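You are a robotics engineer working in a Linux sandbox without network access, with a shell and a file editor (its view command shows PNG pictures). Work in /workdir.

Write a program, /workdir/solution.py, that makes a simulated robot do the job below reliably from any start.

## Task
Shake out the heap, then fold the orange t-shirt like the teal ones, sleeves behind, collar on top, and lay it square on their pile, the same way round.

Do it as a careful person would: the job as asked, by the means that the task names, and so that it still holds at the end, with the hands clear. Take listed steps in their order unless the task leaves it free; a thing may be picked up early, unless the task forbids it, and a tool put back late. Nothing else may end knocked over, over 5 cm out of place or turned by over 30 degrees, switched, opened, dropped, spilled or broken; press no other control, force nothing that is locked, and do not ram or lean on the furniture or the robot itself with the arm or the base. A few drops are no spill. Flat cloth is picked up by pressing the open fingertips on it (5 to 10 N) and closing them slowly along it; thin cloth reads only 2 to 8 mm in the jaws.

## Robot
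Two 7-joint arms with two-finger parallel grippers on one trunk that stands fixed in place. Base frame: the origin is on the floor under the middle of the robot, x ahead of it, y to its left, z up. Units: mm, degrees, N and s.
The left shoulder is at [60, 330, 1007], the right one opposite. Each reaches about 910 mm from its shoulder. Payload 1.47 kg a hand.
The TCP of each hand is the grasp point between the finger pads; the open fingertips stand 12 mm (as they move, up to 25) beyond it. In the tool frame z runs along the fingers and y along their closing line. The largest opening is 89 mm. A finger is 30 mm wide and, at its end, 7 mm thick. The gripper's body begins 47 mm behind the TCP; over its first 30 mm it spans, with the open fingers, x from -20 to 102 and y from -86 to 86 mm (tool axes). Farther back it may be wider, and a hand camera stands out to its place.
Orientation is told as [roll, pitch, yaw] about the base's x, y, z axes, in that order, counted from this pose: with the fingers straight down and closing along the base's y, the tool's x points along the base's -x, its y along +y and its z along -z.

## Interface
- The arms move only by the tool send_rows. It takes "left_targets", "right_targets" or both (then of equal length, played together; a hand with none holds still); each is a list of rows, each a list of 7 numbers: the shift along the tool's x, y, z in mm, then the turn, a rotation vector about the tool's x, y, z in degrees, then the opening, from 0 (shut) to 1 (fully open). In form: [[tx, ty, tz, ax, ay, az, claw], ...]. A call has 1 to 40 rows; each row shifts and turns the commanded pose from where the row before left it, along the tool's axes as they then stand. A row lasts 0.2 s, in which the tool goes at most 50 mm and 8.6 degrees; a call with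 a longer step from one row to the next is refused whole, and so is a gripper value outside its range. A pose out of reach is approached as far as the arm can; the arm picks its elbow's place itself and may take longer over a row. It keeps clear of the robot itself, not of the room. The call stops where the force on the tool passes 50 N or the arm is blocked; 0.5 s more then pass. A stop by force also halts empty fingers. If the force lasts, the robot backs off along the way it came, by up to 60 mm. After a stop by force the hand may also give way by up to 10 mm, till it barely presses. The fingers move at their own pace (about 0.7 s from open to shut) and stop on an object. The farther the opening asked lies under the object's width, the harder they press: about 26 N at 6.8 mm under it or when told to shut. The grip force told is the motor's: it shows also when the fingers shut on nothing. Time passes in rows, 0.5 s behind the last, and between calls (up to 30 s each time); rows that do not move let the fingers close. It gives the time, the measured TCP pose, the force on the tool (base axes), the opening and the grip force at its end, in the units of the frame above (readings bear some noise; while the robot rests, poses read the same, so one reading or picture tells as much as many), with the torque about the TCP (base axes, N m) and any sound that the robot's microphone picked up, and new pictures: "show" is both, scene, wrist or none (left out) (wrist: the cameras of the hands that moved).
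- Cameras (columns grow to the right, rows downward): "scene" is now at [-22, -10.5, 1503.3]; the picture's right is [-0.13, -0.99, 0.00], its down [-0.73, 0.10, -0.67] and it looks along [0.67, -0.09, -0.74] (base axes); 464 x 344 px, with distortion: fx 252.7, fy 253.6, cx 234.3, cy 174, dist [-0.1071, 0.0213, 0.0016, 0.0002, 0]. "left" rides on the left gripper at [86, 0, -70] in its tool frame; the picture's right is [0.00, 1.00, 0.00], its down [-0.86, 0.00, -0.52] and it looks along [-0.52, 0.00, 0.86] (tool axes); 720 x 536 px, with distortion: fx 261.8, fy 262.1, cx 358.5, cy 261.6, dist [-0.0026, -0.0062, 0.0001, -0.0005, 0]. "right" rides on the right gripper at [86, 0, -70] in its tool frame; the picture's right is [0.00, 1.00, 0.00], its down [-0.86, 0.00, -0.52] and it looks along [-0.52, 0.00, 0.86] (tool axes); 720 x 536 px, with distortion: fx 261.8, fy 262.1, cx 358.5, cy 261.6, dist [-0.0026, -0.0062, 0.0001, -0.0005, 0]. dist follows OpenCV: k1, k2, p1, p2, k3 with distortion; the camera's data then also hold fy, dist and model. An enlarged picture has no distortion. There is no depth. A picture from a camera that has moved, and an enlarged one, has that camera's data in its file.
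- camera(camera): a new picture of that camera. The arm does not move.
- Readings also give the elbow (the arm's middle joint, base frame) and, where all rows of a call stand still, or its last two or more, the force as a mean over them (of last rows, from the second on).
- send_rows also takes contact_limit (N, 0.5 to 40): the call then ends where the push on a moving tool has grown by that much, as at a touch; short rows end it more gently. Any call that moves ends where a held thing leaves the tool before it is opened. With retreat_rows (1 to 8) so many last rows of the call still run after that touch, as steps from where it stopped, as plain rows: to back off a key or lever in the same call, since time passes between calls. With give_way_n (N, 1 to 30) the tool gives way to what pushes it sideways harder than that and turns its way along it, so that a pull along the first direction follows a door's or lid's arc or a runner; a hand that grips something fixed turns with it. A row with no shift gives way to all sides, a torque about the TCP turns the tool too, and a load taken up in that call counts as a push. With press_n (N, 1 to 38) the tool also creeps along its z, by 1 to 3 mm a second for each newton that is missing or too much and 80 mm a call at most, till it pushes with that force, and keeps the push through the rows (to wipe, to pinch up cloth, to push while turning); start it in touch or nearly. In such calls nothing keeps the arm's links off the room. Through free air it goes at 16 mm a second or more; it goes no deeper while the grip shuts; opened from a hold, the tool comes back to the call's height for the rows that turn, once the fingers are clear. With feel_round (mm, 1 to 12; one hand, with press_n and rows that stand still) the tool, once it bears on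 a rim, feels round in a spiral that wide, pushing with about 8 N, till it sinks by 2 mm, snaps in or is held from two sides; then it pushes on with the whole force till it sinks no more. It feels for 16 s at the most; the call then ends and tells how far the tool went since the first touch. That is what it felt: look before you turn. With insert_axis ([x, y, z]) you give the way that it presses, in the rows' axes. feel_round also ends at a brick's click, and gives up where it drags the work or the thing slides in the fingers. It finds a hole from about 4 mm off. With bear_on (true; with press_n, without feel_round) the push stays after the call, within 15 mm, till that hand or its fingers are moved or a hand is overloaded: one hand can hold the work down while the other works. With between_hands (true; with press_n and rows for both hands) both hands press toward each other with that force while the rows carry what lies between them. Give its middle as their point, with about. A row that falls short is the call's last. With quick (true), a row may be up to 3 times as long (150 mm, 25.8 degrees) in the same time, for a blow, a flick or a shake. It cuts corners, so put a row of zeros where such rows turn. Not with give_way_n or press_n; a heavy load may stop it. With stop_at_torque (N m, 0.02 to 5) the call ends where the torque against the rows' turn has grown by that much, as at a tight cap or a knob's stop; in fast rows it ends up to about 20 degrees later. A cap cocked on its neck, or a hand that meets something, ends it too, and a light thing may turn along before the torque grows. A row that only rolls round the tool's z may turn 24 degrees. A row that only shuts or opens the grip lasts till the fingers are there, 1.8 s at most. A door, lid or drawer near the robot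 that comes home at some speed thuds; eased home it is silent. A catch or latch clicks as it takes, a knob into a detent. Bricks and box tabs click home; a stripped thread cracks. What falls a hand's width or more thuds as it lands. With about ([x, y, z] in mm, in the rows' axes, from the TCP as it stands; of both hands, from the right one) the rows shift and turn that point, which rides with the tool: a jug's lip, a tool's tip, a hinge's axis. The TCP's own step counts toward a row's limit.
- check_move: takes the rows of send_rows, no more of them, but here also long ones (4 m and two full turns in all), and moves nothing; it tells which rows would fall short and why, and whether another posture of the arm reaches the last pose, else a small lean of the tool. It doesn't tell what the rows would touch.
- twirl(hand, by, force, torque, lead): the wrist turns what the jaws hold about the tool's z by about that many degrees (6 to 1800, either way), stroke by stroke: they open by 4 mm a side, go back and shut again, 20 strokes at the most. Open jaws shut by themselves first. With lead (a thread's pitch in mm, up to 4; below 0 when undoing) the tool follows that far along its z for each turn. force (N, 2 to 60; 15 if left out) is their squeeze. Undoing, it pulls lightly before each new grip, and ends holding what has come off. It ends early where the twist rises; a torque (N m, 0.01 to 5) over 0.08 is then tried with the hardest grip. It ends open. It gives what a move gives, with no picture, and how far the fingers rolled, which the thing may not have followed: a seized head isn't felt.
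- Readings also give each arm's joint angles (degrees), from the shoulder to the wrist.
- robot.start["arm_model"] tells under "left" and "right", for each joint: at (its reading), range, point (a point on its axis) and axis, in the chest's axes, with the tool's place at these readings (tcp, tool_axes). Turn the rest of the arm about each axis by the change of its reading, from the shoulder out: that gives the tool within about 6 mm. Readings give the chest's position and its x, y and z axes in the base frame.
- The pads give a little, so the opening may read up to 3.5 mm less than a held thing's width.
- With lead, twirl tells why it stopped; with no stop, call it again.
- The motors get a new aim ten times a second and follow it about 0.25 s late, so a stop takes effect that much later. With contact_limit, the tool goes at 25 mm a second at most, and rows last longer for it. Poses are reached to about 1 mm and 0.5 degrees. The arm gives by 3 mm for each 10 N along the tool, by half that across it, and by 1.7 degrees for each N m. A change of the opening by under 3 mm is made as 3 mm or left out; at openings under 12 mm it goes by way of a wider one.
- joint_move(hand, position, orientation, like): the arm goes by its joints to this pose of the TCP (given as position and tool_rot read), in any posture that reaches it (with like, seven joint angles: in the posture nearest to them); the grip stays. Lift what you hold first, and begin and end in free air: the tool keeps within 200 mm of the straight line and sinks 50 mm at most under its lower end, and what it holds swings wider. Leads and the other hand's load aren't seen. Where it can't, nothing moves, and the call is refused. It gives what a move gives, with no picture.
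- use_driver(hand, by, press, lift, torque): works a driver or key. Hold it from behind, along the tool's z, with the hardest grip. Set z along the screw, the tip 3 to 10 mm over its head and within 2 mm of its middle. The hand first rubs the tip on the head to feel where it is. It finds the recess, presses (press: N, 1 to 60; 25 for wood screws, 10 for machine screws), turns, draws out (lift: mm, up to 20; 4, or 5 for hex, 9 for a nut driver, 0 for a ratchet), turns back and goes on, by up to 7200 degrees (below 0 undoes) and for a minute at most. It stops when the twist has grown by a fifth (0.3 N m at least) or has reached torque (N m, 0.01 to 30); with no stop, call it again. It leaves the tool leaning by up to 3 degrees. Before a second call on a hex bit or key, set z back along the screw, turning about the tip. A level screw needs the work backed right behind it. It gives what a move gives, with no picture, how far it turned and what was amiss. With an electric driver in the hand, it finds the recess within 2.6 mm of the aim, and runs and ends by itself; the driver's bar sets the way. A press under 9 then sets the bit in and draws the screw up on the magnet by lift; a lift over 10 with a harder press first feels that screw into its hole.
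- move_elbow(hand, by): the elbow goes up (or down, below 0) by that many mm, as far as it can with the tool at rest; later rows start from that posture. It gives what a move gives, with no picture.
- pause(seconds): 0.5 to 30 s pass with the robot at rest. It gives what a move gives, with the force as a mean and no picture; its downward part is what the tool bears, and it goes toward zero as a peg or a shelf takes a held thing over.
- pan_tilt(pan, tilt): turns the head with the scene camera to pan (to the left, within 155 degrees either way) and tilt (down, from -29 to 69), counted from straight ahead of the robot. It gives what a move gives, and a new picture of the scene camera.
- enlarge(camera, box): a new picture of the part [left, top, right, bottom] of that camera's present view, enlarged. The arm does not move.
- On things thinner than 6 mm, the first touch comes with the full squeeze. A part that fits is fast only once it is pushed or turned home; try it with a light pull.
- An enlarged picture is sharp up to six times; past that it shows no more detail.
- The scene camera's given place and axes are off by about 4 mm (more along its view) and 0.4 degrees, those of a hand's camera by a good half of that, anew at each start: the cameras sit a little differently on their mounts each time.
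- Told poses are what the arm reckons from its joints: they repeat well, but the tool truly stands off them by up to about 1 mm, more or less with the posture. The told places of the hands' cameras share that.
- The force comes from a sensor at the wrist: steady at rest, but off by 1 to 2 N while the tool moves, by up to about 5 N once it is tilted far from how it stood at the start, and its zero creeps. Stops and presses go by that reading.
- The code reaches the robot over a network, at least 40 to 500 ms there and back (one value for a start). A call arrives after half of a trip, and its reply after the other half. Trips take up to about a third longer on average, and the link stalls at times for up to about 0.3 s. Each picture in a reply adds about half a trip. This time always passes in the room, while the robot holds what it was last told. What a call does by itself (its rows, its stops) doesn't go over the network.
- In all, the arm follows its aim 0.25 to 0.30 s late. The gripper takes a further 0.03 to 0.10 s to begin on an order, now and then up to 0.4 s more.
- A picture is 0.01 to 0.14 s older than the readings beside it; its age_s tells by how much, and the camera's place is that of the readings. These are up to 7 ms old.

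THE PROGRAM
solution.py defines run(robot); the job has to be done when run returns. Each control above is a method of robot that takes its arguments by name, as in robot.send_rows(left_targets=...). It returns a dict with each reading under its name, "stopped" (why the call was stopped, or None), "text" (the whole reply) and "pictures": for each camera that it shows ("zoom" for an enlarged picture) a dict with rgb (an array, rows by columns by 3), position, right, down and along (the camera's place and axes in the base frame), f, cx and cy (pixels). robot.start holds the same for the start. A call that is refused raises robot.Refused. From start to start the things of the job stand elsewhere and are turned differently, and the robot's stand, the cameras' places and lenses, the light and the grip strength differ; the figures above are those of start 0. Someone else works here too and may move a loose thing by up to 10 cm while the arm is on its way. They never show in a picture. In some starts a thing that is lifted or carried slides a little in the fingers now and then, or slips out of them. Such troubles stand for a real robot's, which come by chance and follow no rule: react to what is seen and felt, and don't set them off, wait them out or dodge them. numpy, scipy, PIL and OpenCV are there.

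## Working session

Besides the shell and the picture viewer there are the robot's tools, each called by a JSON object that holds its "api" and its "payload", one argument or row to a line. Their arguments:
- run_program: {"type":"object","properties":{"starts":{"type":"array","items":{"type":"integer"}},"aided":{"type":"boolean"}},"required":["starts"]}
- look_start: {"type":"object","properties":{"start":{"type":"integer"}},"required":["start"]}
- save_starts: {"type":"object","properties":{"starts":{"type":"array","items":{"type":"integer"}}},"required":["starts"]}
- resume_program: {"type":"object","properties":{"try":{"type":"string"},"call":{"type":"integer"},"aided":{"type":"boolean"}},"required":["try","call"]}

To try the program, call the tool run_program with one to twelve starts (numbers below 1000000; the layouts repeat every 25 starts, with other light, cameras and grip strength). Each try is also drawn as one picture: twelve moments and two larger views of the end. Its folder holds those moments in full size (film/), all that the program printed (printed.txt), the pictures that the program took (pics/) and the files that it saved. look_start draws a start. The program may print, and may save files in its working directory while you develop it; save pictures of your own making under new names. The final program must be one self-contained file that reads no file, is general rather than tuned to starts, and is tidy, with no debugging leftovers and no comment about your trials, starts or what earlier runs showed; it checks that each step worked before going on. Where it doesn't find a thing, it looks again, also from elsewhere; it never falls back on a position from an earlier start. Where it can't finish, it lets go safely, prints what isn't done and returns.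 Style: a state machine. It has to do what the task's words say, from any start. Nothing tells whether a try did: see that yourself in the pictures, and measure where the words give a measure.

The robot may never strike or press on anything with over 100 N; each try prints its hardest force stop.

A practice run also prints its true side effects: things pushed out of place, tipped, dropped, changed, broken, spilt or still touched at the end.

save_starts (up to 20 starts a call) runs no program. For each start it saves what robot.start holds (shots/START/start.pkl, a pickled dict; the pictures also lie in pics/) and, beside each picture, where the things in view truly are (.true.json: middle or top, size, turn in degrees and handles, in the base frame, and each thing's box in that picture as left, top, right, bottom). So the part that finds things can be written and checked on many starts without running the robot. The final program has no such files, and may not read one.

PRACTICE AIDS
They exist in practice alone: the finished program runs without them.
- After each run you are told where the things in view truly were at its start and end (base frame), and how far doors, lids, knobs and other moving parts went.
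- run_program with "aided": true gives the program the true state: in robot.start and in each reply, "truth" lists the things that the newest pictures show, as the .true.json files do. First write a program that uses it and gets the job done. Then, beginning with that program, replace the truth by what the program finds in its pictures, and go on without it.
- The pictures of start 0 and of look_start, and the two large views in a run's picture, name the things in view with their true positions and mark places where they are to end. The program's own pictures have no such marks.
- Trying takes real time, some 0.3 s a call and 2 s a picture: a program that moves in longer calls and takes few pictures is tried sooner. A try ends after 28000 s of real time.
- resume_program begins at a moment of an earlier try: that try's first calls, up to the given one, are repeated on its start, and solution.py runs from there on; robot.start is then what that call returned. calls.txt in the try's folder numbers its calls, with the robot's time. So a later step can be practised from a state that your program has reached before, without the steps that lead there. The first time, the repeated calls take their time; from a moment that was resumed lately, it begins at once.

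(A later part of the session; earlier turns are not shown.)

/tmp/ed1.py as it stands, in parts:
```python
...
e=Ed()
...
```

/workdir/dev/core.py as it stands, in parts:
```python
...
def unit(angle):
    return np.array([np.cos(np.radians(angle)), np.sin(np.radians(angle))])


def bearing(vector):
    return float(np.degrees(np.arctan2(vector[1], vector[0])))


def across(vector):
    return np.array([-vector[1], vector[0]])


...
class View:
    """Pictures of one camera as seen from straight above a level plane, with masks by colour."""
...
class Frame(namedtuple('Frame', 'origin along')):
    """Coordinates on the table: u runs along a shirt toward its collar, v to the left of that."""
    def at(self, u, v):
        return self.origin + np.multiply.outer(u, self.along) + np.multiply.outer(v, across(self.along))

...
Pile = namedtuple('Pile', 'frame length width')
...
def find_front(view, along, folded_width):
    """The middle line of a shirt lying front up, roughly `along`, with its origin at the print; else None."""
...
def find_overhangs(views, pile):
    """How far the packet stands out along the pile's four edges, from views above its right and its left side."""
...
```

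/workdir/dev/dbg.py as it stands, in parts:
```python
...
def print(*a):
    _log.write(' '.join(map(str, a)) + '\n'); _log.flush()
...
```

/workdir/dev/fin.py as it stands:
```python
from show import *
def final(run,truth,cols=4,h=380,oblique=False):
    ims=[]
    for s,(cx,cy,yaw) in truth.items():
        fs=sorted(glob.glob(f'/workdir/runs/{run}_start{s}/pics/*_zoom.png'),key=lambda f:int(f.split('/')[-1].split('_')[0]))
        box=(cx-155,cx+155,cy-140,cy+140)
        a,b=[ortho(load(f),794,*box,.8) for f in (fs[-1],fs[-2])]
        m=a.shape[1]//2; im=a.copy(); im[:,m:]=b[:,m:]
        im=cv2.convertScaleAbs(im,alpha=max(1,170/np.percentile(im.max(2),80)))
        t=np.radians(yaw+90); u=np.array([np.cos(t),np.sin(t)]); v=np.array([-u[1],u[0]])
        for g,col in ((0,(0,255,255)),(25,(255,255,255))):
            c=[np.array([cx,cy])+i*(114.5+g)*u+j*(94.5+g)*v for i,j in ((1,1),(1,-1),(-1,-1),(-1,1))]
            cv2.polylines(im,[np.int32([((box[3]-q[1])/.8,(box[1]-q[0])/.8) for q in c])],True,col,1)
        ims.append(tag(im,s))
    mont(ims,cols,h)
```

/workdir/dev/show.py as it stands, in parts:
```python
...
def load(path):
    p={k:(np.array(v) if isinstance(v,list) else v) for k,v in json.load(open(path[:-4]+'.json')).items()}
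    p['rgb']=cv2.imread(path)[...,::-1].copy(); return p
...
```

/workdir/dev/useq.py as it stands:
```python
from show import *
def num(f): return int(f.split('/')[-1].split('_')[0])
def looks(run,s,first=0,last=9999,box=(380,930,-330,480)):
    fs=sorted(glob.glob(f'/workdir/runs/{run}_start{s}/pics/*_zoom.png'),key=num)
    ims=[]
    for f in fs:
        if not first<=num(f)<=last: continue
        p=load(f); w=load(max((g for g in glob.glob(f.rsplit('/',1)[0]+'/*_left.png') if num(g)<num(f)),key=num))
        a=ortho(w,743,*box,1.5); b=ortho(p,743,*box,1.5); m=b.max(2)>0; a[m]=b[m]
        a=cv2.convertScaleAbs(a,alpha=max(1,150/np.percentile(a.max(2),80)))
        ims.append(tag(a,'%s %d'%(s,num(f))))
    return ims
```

```bash
cd /workdir/dev; python3 -c "
from fin import *
final('044',{301218:(639,344,-93),412343:(638,343,-93),523401:(612,356,-86),634512:(639,343,-93),745602:(644,318,-81),856724:(634,354,-89),967823:(644,342,-96),178900:(623,356,-92),289003:(619,355,-89),390122:(661,321,-91),401219:(635,305,-87),612316:(638,344,-93)})"
```

```text
(no output)
```

View /tmp/m.png

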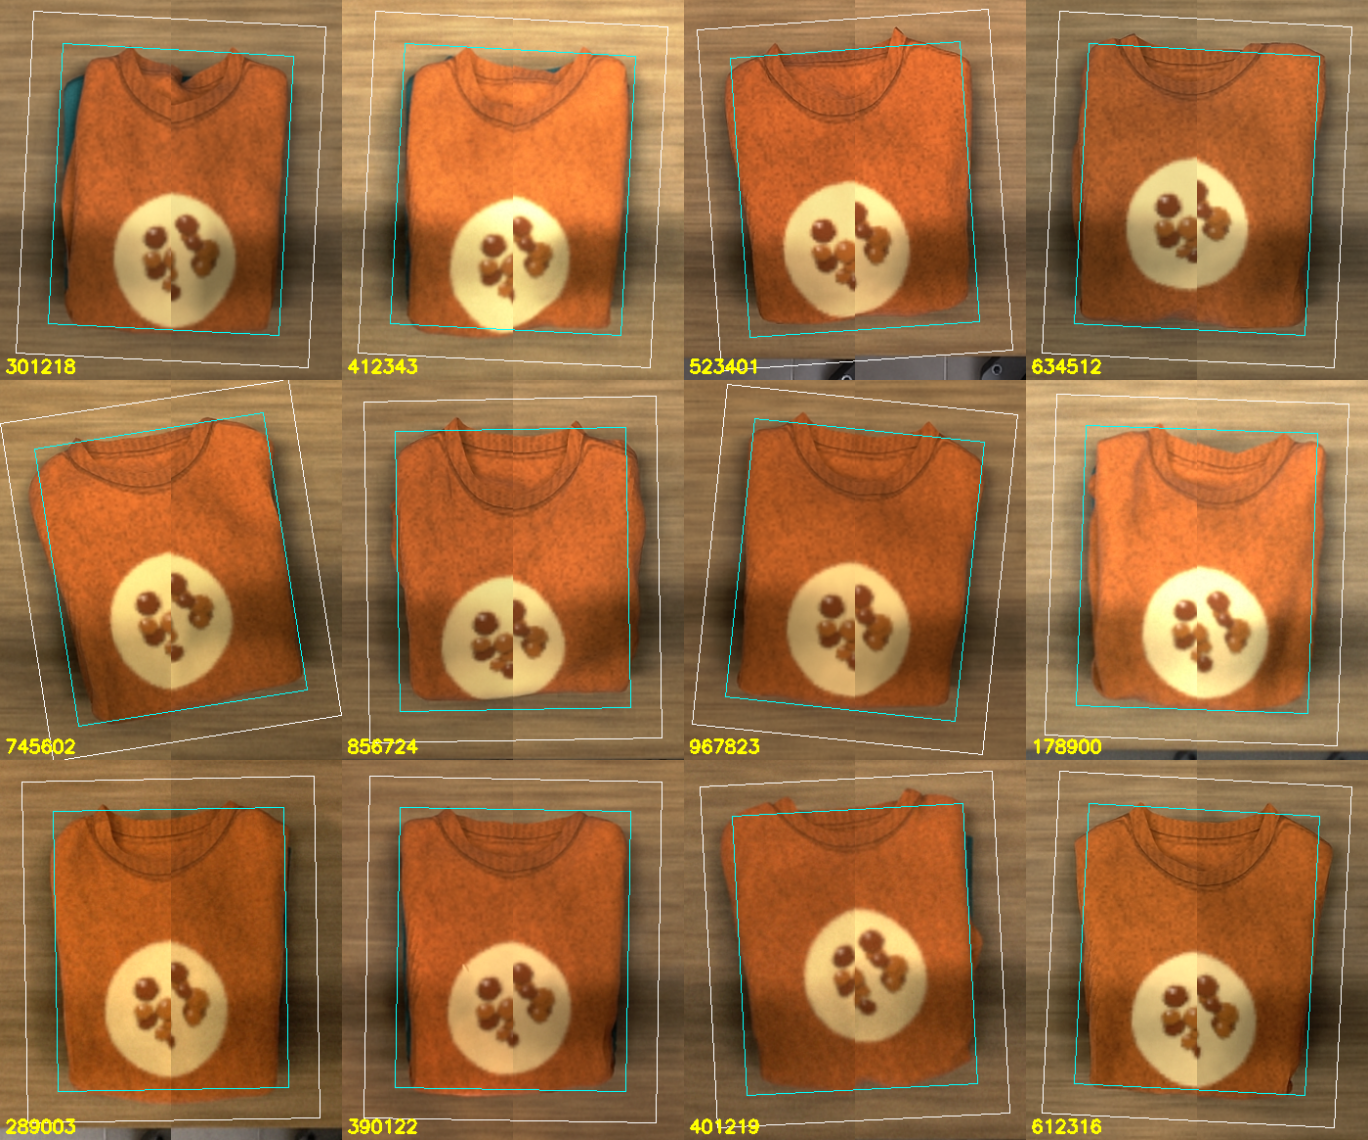

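{"api": "run_program", "payload": {
  "starts": [710004,820105,930206,140307,250408,360509,470610,580711,690813,700914,811017,921121]
}}

```text
start 710004: the program ran to its end; ended at 802 s after 303 calls; force stops 0; side effects: none; picture: runs/045_start710004/film.png
truly, at the start (base frame, mm): orange t-shirt middle [635.0, -59.0, 772.0], its own corners (two of the hem, then the upper outer ends) [[714.0, -55.0, 741.0], [642.0, -64.0, 741.0], [586.0, 39.0, 741.0], [690.0, -136.0, 741.0]], the middle of its top edge [551.0, -37.0, 745.0], 20% lying open
truly, at the end (base frame, mm): orange t-shirt middle [634.0, 343.0, 799.0], its own corners (two of the hem, then the upper outer ends) [[699.0, 360.0, 788.0], [702.0, 291.0, 788.0], [677.0, 372.0, 803.0], [681.0, 347.0, 794.0]], the middle of its top edge [746.0, 340.0, 783.0], 27% lying open; folded teal t-shirt middle [638.0, 342.0, 771.0], turned -94.0 degrees; folded teal t-shirt middle [650.0, 338.0, 750.0], turned -93.0 degrees; washing basket middle [834.0, -362.0, 780.0], turned -177.0 degrees
spread: the shirt does not hang from both hem corners
inspect: the shirt on the pile is not smooth
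The shirt lies folded on the pile, within 12 mm of its edges.

start 820105: the program ran to its end; ended at 250 s after 92 calls; force stops 0; side effects: none; picture: runs/045_start820105/film.png
truly, at the start (base frame, mm): orange t-shirt middle [641.0, -41.0, 772.0], its own corners (two of the hem, then the upper outer ends) [[562.0, -45.0, 741.0], [634.0, -36.0, 741.0], [690.0, -139.0, 741.0], [586.0, 36.0, 741.0]], the middle of its top edge [725.0, -63.0, 745.0], 21% lying open
truly, at the end (base frame, mm): orange t-shirt middle [621.0, 363.0, 802.0], its own corners (two of the hem, then the upper outer ends) [[660.0, 401.0, 793.0], [676.0, 343.0, 783.0], [650.0, 353.0, 783.0], [643.0, 369.0, 783.0]], the middle of its top edge [737.0, 372.0, 783.0], 28% lying open; folded teal t-shirt middle [635.0, 356.0, 771.0], turned -88.0 degrees; folded teal t-shirt middle [646.0, 349.0, 750.0], turned -91.0 degrees; washing basket middle [850.0, -337.0, 780.0], turned -175.0 degrees
The shirt lies folded on the pile, within 14 mm of its edges.

start 930206: the program ran to its end; ended at 572 s after 239 calls; force stops 0; side effects: none; picture: runs/045_start930206/film.png
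truly, at the start (base frame, mm): orange t-shirt middle [635.0, -59.0, 772.0], its own corners (two of the hem, then the upper outer ends) [[714.0, -54.0, 741.0], [642.0, -63.0, 741.0], [586.0, 39.0, 741.0], [690.0, -136.0, 741.0]], the middle of its top edge [551.0, -37.0, 745.0], 20% lying open; folded teal t-shirt middle [639.0, 356.0, 771.0], turned -92.0 degrees; folded teal t-shirt middle [649.0, 345.0, 750.0], turned -95.0 degrees
truly, at the end (base frame, mm): orange t-shirt middle [629.0, 350.0, 801.0], its own corners (two of the hem, then the upper outer ends) [[687.0, 367.0, 789.0], [665.0, 320.0, 783.0], [652.0, 327.0, 806.0], [675.0, 363.0, 789.0]], the middle of its top edge [748.0, 340.0, 783.0], 29% lying open; folded teal t-shirt middle [636.0, 350.0, 771.0], turned -96.0 degrees; folded teal t-shirt middle [649.0, 344.0, 750.0], turned -95.0 degrees; washing basket middle [878.0, -361.0, 780.0], turned -176.0 degrees
inspect: the shirt is not square on the pile (23 mm off)
The shirt lies folded on the pile, within 15 mm of its edges.

start 140307: the program ran to its end; ended at 516 s after 208 calls; force stops 0; side effects: none; picture: runs/045_start140307/film.png
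truly, at the start (base frame, mm): orange t-shirt middle [641.0, -41.0, 772.0], its own corners (two of the hem, then the upper outer ends) [[562.0, -45.0, 741.0], [634.0, -36.0, 741.0], [690.0, -139.0, 741.0], [586.0, 36.0, 741.0]], the middle of its top edge [725.0, -63.0, 745.0], 21% lying open; folded teal t-shirt middle [633.0, 353.0, 771.0], turned -91.0 degrees; folded teal t-shirt middle [643.0, 344.0, 750.0], turned -94.0 degrees
truly, at the end (base frame, mm): orange t-shirt middle [631.0, 358.0, 799.0], its own corners (two of the hem, then the upper outer ends) [[685.0, 396.0, 784.0], [692.0, 313.0, 793.0], [670.0, 328.0, 791.0], [688.0, 387.0, 788.0]], the middle of its top edge [751.0, 357.0, 777.0], 28% lying open; folded teal t-shirt middle [633.0, 353.0, 771.0], turned -91.0 degrees; folded teal t-shirt middle [643.0, 344.0, 750.0], turned -94.0 degrees; washing basket middle [890.0, -333.0, 780.0], turned -177.0 degrees
inspect: the shirt on the pile is not smooth
The shirt lies folded on the pile, within 12 mm of its edges.

start 250408: the program ran to its end; ended at 229 s after 91 calls; force stops 0; side effects: none; picture: runs/045_start250408/film.png
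truly, at the start (base frame, mm): orange t-shirt middle [641.0, -41.0, 772.0], its own corners (two of the hem, then the upper outer ends) [[562.0, -45.0, 741.0], [634.0, -36.0, 741.0], [690.0, -139.0, 741.0], [586.0, 36.0, 741.0]], the middle of its top edge [725.0, -63.0, 745.0], 21% lying open; folded teal t-shirt middle [605.0, 353.0, 771.0], turned -97.0 degrees; folded teal t-shirt middle [614.0, 338.0, 750.0], turned -100.0 degrees
truly, at the end (base frame, mm): orange t-shirt middle [600.0, 353.0, 799.0], its own corners (two of the hem, then the upper outer ends) [[681.0, 374.0, 786.0], [624.0, 321.0, 783.0], [628.0, 319.0, 782.0], [629.0, 348.0, 786.0]], the middle of its top edge [717.0, 339.0, 781.0], 28% lying open; folded teal t-shirt middle [605.0, 353.0, 771.0], turned -97.0 degrees; folded teal t-shirt middle [614.0, 338.0, 750.0], turned -100.0 degrees; washing basket middle [917.0, -343.0, 780.0], turned 180.0 degrees
The shirt lies folded on the pile, within 8 mm of its edges.

start 360509: the program ran to its end; ended at 253 s after 107 calls; force stops 0; side effects: none; picture: runs/045_start360509/film.png
truly, at the start (base frame, mm): orange t-shirt middle [635.0, -59.0, 772.0], its own corners (two of the hem, then the upper outer ends) [[714.0, -54.0, 741.0], [642.0, -63.0, 741.0], [586.0, 39.0, 741.0], [690.0, -136.0, 741.0]], the middle of its top edge [551.0, -37.0, 745.0], 20% lying open; folded teal t-shirt middle [633.0, 357.0, 771.0], turned -92.0 degrees; folded teal t-shirt middle [643.0, 347.0, 750.0], turned -94.0 degrees
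truly, at the end (base frame, mm): orange t-shirt middle [627.0, 358.0, 800.0], its own corners (two of the hem, then the upper outer ends) [[714.0, 404.0, 783.0], [680.0, 342.0, 787.0], [647.0, 344.0, 796.0], [671.0, 356.0, 806.0]], the middle of its top edge [739.0, 340.0, 783.0], 28% lying open; folded teal t-shirt middle [633.0, 357.0, 771.0], turned -92.0 degrees; folded teal t-shirt middle [644.0, 347.0, 750.0], turned -94.0 degrees; washing basket middle [866.0, -357.0, 780.0], turned 178.0 degrees
The shirt lies folded on the pile, within 10 mm of its edges.

start 470610: the program ran to its end; ended at 253 s after 105 calls; force stops 0; side effects: none; picture: runs/045_start470610/film.png
truly, at the start (base frame, mm): orange t-shirt middle [641.0, -41.0, 772.0], its own corners (two of the hem, then the upper outer ends) [[562.0, -45.0, 741.0], [634.0, -36.0, 741.0], [690.0, -139.0, 741.0], [586.0, 36.0, 741.0]], the middle of its top edge [725.0, -63.0, 745.0], 21% lying open
truly, at the end (base frame, mm): orange t-shirt middle [624.0, 348.0, 798.0], its own corners (two of the hem, then the upper outer ends) [[686.0, 383.0, 787.0], [675.0, 326.0, 788.0], [668.0, 359.0, 782.0], [651.0, 372.0, 790.0]], the middle of its top edge [748.0, 356.0, 781.0], 30% lying open; folded teal t-shirt middle [632.0, 345.0, 771.0], turned -91.0 degrees; folded teal t-shirt middle [644.0, 343.0, 750.0], turned -91.0 degrees; washing basket middle [905.0, -336.0, 780.0], turned -170.0 degrees
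The shirt lies folded on the pile, within 10 mm of its edges.

start 580711: the program ran to its end; ended at 572 s after 203 calls; force stops 0; side effects: none; picture: runs/045_start580711/film.png
truly, at the start (base frame, mm): orange t-shirt middle [635.0, -59.0, 772.0], its own corners (two of the hem, then the upper outer ends) [[714.0, -54.0, 741.0], [642.0, -63.0, 741.0], [586.0, 39.0, 741.0], [690.0, -136.0, 741.0]], the middle of its top edge [551.0, -37.0, 745.0], 20% lying open; folded teal t-shirt middle [645.0, 353.0, 771.0], turned -89.0 degrees; folded teal t-shirt middle [656.0, 345.0, 750.0], turned -92.0 degrees
truly, at the end (base frame, mm): orange t-shirt middle [631.0, 345.0, 798.0], its own corners (two of the hem, then the upper outer ends) [[700.0, 399.0, 784.0], [698.0, 330.0, 790.0], [650.0, 352.0, 796.0], [664.0, 366.0, 797.0]], the middle of its top edge [750.0, 333.0, 783.0], 29% lying open; folded teal t-shirt middle [643.0, 344.0, 771.0], turned -93.0 degrees; folded teal t-shirt middle [655.0, 341.0, 750.0], turned -93.0 degrees; washing basket middle [914.0, -349.0, 780.0], turned -172.0 degrees
The shirt lies folded on the pile, within 10 mm of its edges.

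start 690813: the program ran to its end; ended at 298 s after 118 calls; force stops 0; side effects: none; picture: runs/045_start690813/film.png
truly, at the start (base frame, mm): orange t-shirt middle [635.0, -59.0, 772.0], its own corners (two of the hem, then the upper outer ends) [[714.0, -54.0, 741.0], [642.0, -63.0, 741.0], [586.0, 39.0, 741.0], [690.0, -136.0, 741.0]], the middle of its top edge [551.0, -37.0, 745.0], 20% lying open; folded teal t-shirt middle [655.0, 352.0, 771.0], turned -86.0 degrees; folded teal t-shirt middle [669.0, 348.0, 750.0], turned -89.0 degrees
truly, at the end (base frame, mm): orange t-shirt middle [637.0, 338.0, 799.0], its own corners (two of the hem, then the upper outer ends) [[714.0, 373.0, 787.0], [675.0, 313.0, 785.0], [673.0, 318.0, 792.0], [677.0, 346.0, 785.0]], the middle of its top edge [758.0, 337.0, 783.0], 28% lying open; folded teal t-shirt middle [650.0, 334.0, 771.0], turned -93.0 degrees; folded teal t-shirt middle [662.0, 330.0, 750.0], turned -93.0 degrees; washing basket middle [878.0, -358.0, 780.0], turned 176.0 degrees
The shirt lies folded on the pile, within 10 mm of its edges.

start 700914: the program ran to its end; ended at 266 s after 102 calls; force stops 0; side effects: none; picture: runs/045_start700914/film.png
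truly, at the start (base frame, mm): orange t-shirt middle [641.0, -41.0, 772.0], its own corners (two of the hem, then the upper outer ends) [[562.0, -45.0, 741.0], [634.0, -36.0, 741.0], [690.0, -139.0, 741.0], [586.0, 36.0, 741.0]], the middle of its top edge [725.0, -63.0, 745.0], 21% lying open; folded teal t-shirt middle [668.0, 350.0, 771.0], turned -75.0 degrees; folded teal t-shirt middle [681.0, 352.0, 750.0], turned -78.0 degrees
truly, at the end (base frame, mm): orange t-shirt middle [653.0, 316.0, 802.0], its own corners (two of the hem, then the upper outer ends) [[717.0, 370.0, 784.0], [677.0, 300.0, 784.0], [678.0, 308.0, 788.0], [686.0, 329.0, 808.0]], the middle of its top edge [769.0, 323.0, 796.0], 26% lying open; folded teal t-shirt middle [665.0, 318.0, 771.0], turned -87.0 degrees; folded teal t-shirt middle [680.0, 320.0, 750.0], turned -86.0 degrees; washing basket middle [855.0, -368.0, 780.0], turned 177.0 degrees
The shirt lies folded on the pile, within 8 mm of its edges.

start 811017: the program ran to its end; ended at 344 s after 145 calls; force stops 0; side effects: none; picture: runs/045_start811017/film.png
truly, at the start (base frame, mm): orange t-shirt middle [635.0, -59.0, 772.0], its own corners (two of the hem, then the upper outer ends) [[714.0, -54.0, 741.0], [642.0, -63.0, 741.0], [586.0, 39.0, 741.0], [690.0, -136.0, 741.0]], the middle of its top edge [551.0, -37.0, 745.0], 20% lying open; folded teal t-shirt middle [642.0, 356.0, 771.0], turned -87.0 degrees; folded teal t-shirt middle [653.0, 349.0, 750.0], turned -90.0 degrees
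truly, at the end (base frame, mm): orange t-shirt middle [631.0, 343.0, 798.0], its own corners (two of the hem, then the upper outer ends) [[696.0, 380.0, 787.0], [663.0, 313.0, 789.0], [673.0, 315.0, 794.0], [673.0, 349.0, 786.0]], the middle of its top edge [751.0, 345.0, 783.0], 30% lying open; folded teal t-shirt middle [639.0, 344.0, 771.0], turned -93.0 degrees; folded teal t-shirt middle [651.0, 340.0, 750.0], turned -92.0 degrees; washing basket middle [924.0, -351.0, 780.0], turned 171.0 degrees
The shirt lies folded on the pile, within 9 mm of its edges.

start 921121: the program ran to its end; ended at 326 s after 116 calls; force stops 0; side effects: none; picture: runs/045_start921121/film.png
truly, at the start (base frame, mm): orange t-shirt middle [635.0, -59.0, 772.0], its own corners (two of the hem, then the upper outer ends) [[714.0, -54.0, 741.0], [642.0, -63.0, 741.0], [586.0, 39.0, 741.0], [690.0, -136.0, 741.0]], the middle of its top edge [551.0, -37.0, 745.0], 20% lying open
truly, at the end (base frame, mm): orange t-shirt middle [633.0, 344.0, 798.0], its own corners (two of the hem, then the upper outer ends) [[707.0, 409.0, 786.0], [678.0, 326.0, 786.0], [667.0, 342.0, 796.0], [701.0, 340.0, 785.0]], the middle of its top edge [751.0, 321.0, 783.0], 30% lying open; folded teal t-shirt middle [638.0, 343.0, 771.0], turned -93.0 degrees; washing basket middle [819.0, -356.0, 780.0], turned 178.0 degrees; folded teal t-shirt middle [651.0, 340.0, 750.0], turned -92.0 degrees
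The shirt lies folded on the pile, within 16 mm of its edges.
```

```bash
cd /workdir/dev; cat > /tmp/meas.py <<'E'
import sys,glob; sys.path.insert(0,'/workdir/dev')
from fin import final,load
from useq import num
from core import *
A={301218:(639,344,-93),412343:(638,343,-93),523401:(612,356,-86),634512:(639,343,-93),745602:(644,318,-81),856724:(634,354,-89),967823:(644,342,-96),178900:(623,356,-92),289003:(619,355,-89),390122:(661,321,-91),401219:(635,305,-87),612316:(638,344,-93)}
B={710004:(638,342,-94),820105:(635,356,-88),930206:(636,350,-96),140307:(633,353,-91),250408:(605,353,-97),360509:(633,357,-92),470610:(632,345,-91),580711:(643,344,-93),690813:(650,334,-93),700914:(665,318,-87),811017:(639,344,-93),921121:(638,343,-93)}
for run,T in (('044',A),('045',B)):
  for s,(x,y,yaw) in T.items():
    d=f'/workdir/runs/{run}_start{s}/pics/'
    Z=sorted(glob.glob(d+'*_zoom.png'),key=num)[-2:]; W=sorted(glob.glob(d+'*_left.png'),key=num)[-2:]
    V=[View([load(w),load(z)],794,gap=35) for w,z in zip(W,Z)]
    P=Pile(Frame(np.array([x,y],float),unit(yaw+90)),229,189); o=find_overhangs(V,P); f=find_front(V[1],P.frame.along,183)
    m=[np.median(e) for e in o]
    print(s,'edges R/L/near/far',[(round(e.min()),round(e.max())) for e in o],'size %.0f x %.0f'%(189+m[0]+m[1],229+m[2]+m[3]),'sticks %.0f'%max(e.max()-np.median(e) for e in o),'collar',f and round((f.at(165,0)-P.frame.origin)@across(P.frame.along)),'turn',f and round(bearing(f.along)-yaw-90))
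final('045',B)
E
python3 /tmp/meas.py; cmp core_044.py ../solution.py && cmp ../solution.py ../runs/045_start921121/solution.py && echo same; grep -nE "open\(|pickle|json|truth|sleep|import " ../solution.py; grep -nE "#" ../solution.py | grep -iE "start|trial|run |seen|try"
```

```text
301218 edges R/L/near/far [(-8, -4), (-18, -6), (-4, 4), (0, 0)] size 170 x 230 sticks 8 collar 0 turn 3
412343 edges R/L/near/far [(-12, -4), (-16, -6), (-6, 6), (1, 1)] size 175 x 232 sticks 4 collar -5 turn 0
523401 edges R/L/near/far [(-10, 6), (-10, 6), (-13, -8), (10, 10)] size 182 x 230 sticks 10 collar 11 turn 2
634512 edges R/L/near/far [(-6, 4), (-6, 8), (-6, -4), (8, 8)] size 192 x 233 sticks 6 collar 6 turn 2
745602 edges R/L/near/far [(-4, 0), (-12, 10), (-7, 1), (2, 2)] size 183 x 230 sticks 15 collar 10 turn 3
856724 edges R/L/near/far [(-2, 14), (-10, 6), (-14, -10), (6, 6)] size 194 x 224 sticks 8 collar -4 turn -2
967823 edges R/L/near/far [(-10, 2), (-10, 2), (-11, -2), (9, 9)] size 179 x 234 sticks 7 collar 6 turn 4
178900 edges R/L/near/far [(-4, 8), (-12, -4), (-7, 0), (0, 0)] size 186 x 226 sticks 4 collar -12 turn 1
289003 edges R/L/near/far [(-10, 0), (-10, 2), (2, 10), (4, 4)] size 180 x 242 sticks 6 collar 6 turn 3
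390122 edges R/L/near/far [(-14, -4), (-14, -2), (-6, 6), (-2, -2)] size 173 x 231 sticks 6 collar 7 turn 3
401219 edges R/L/near/far [(-6, 8), (-12, 10), (-10, 2), (12, 12)] size 184 x 240 sticks 12 collar 4 turn 6
612316 edges R/L/near/far [(-8, 10), (-12, 8), (2, 5), (4, 4)] size 187 x 238 sticks 11 collar 0 turn 2
710004 edges R/L/near/far [(-14, -8), (-16, 0), (-10, -3), (2, 2)] size 170 x 226 sticks 8 collar 10 turn 4
820105 edges R/L/near/far [(-14, -6), (-10, 10), (-10, 6), (-2, -2)] size 180 x 228 sticks 10 collar 19 turn 7
930206 edges R/L/near/far [(-8, 8), (-12, 0), (-14, -4), (10, 10)] size 187 x 232 sticks 7 collar 7 turn 3
140307 edges R/L/near/far [(-6, -2), (-10, -6), (-6, -3), (9, 9)] size 178 x 234 sticks 2 collar 2 turn 2
250408 edges R/L/near/far [(-8, -2), (-14, -2), (-14, -12), (7, 7)] size 178 x 224 sticks 5 collar -1 turn 1
360509 edges R/L/near/far [(-10, -4), (-8, 2), (-8, -4), (6, 6)] size 182 x 230 sticks 4 collar -1 turn 0
470610 edges R/L/near/far [(-12, 0), (-12, 4), (-4, 6), (8, 8)] size 179 x 242 sticks 8 collar 18 turn 7
580711 edges R/L/near/far [(-14, 0), (-10, 8), (0, 10), (2, 2)] size 190 x 238 sticks 6 collar 1 turn 3
690813 edges R/L/near/far [(-10, -6), (-12, 4), (-6, 8), (2, 2)] size 179 x 234 sticks 7 collar 12 turn 5
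700914 edges R/L/near/far [(-18, -8), (-10, 0), (-8, -4), (0, 0)] size 175 x 223 sticks 3 collar 7 turn 4
811017 edges R/L/near/far [(-8, 4), (-12, 4), (-6, 4), (-2, -2)] size 190 x 229 sticks 5 collar 16 turn 6
921121 edges R/L/near/far [(-12, -2), (-12, 16), (-5, -2), (4, 4)] size 192 x 231 sticks 9 collar -6 turn 0
same
15:from collections import Counter, namedtuple
17:import cv2
18:import numpy as np
19:from scipy import ndimage
20:from scipy.spatial.distance import cdist
21:from scipy.spatial.transform import Rotation
694:        self.table = min(robot.start[hand + '_position'][2] for hand in SIDE) - 290    # until it is measured
```

View /tmp/m.png

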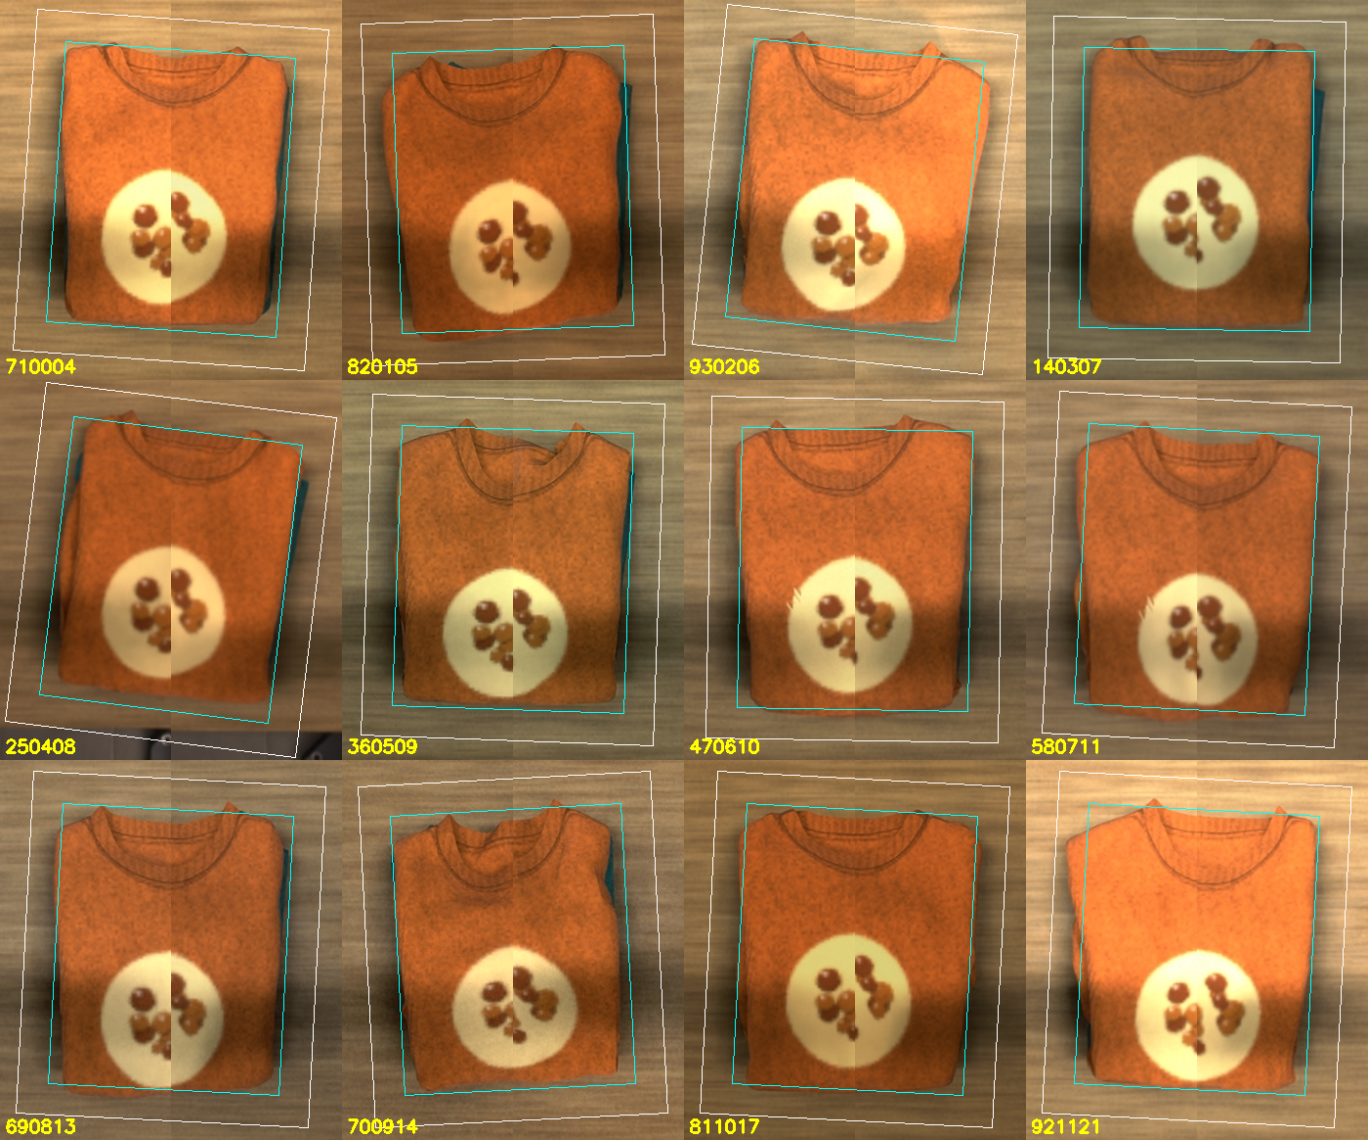

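View /workdir/runs/045_start921121/film.png

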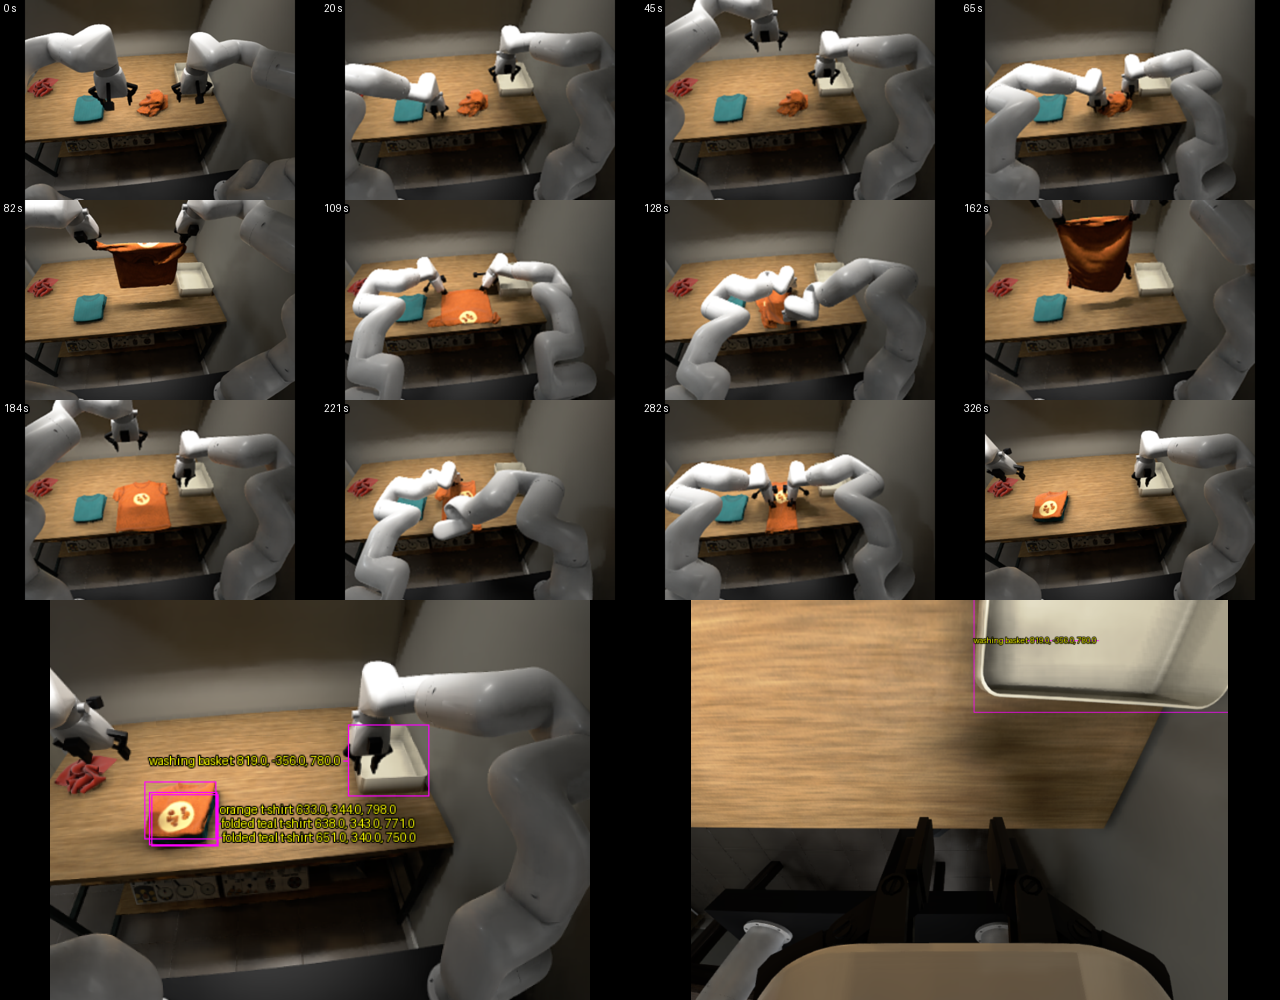

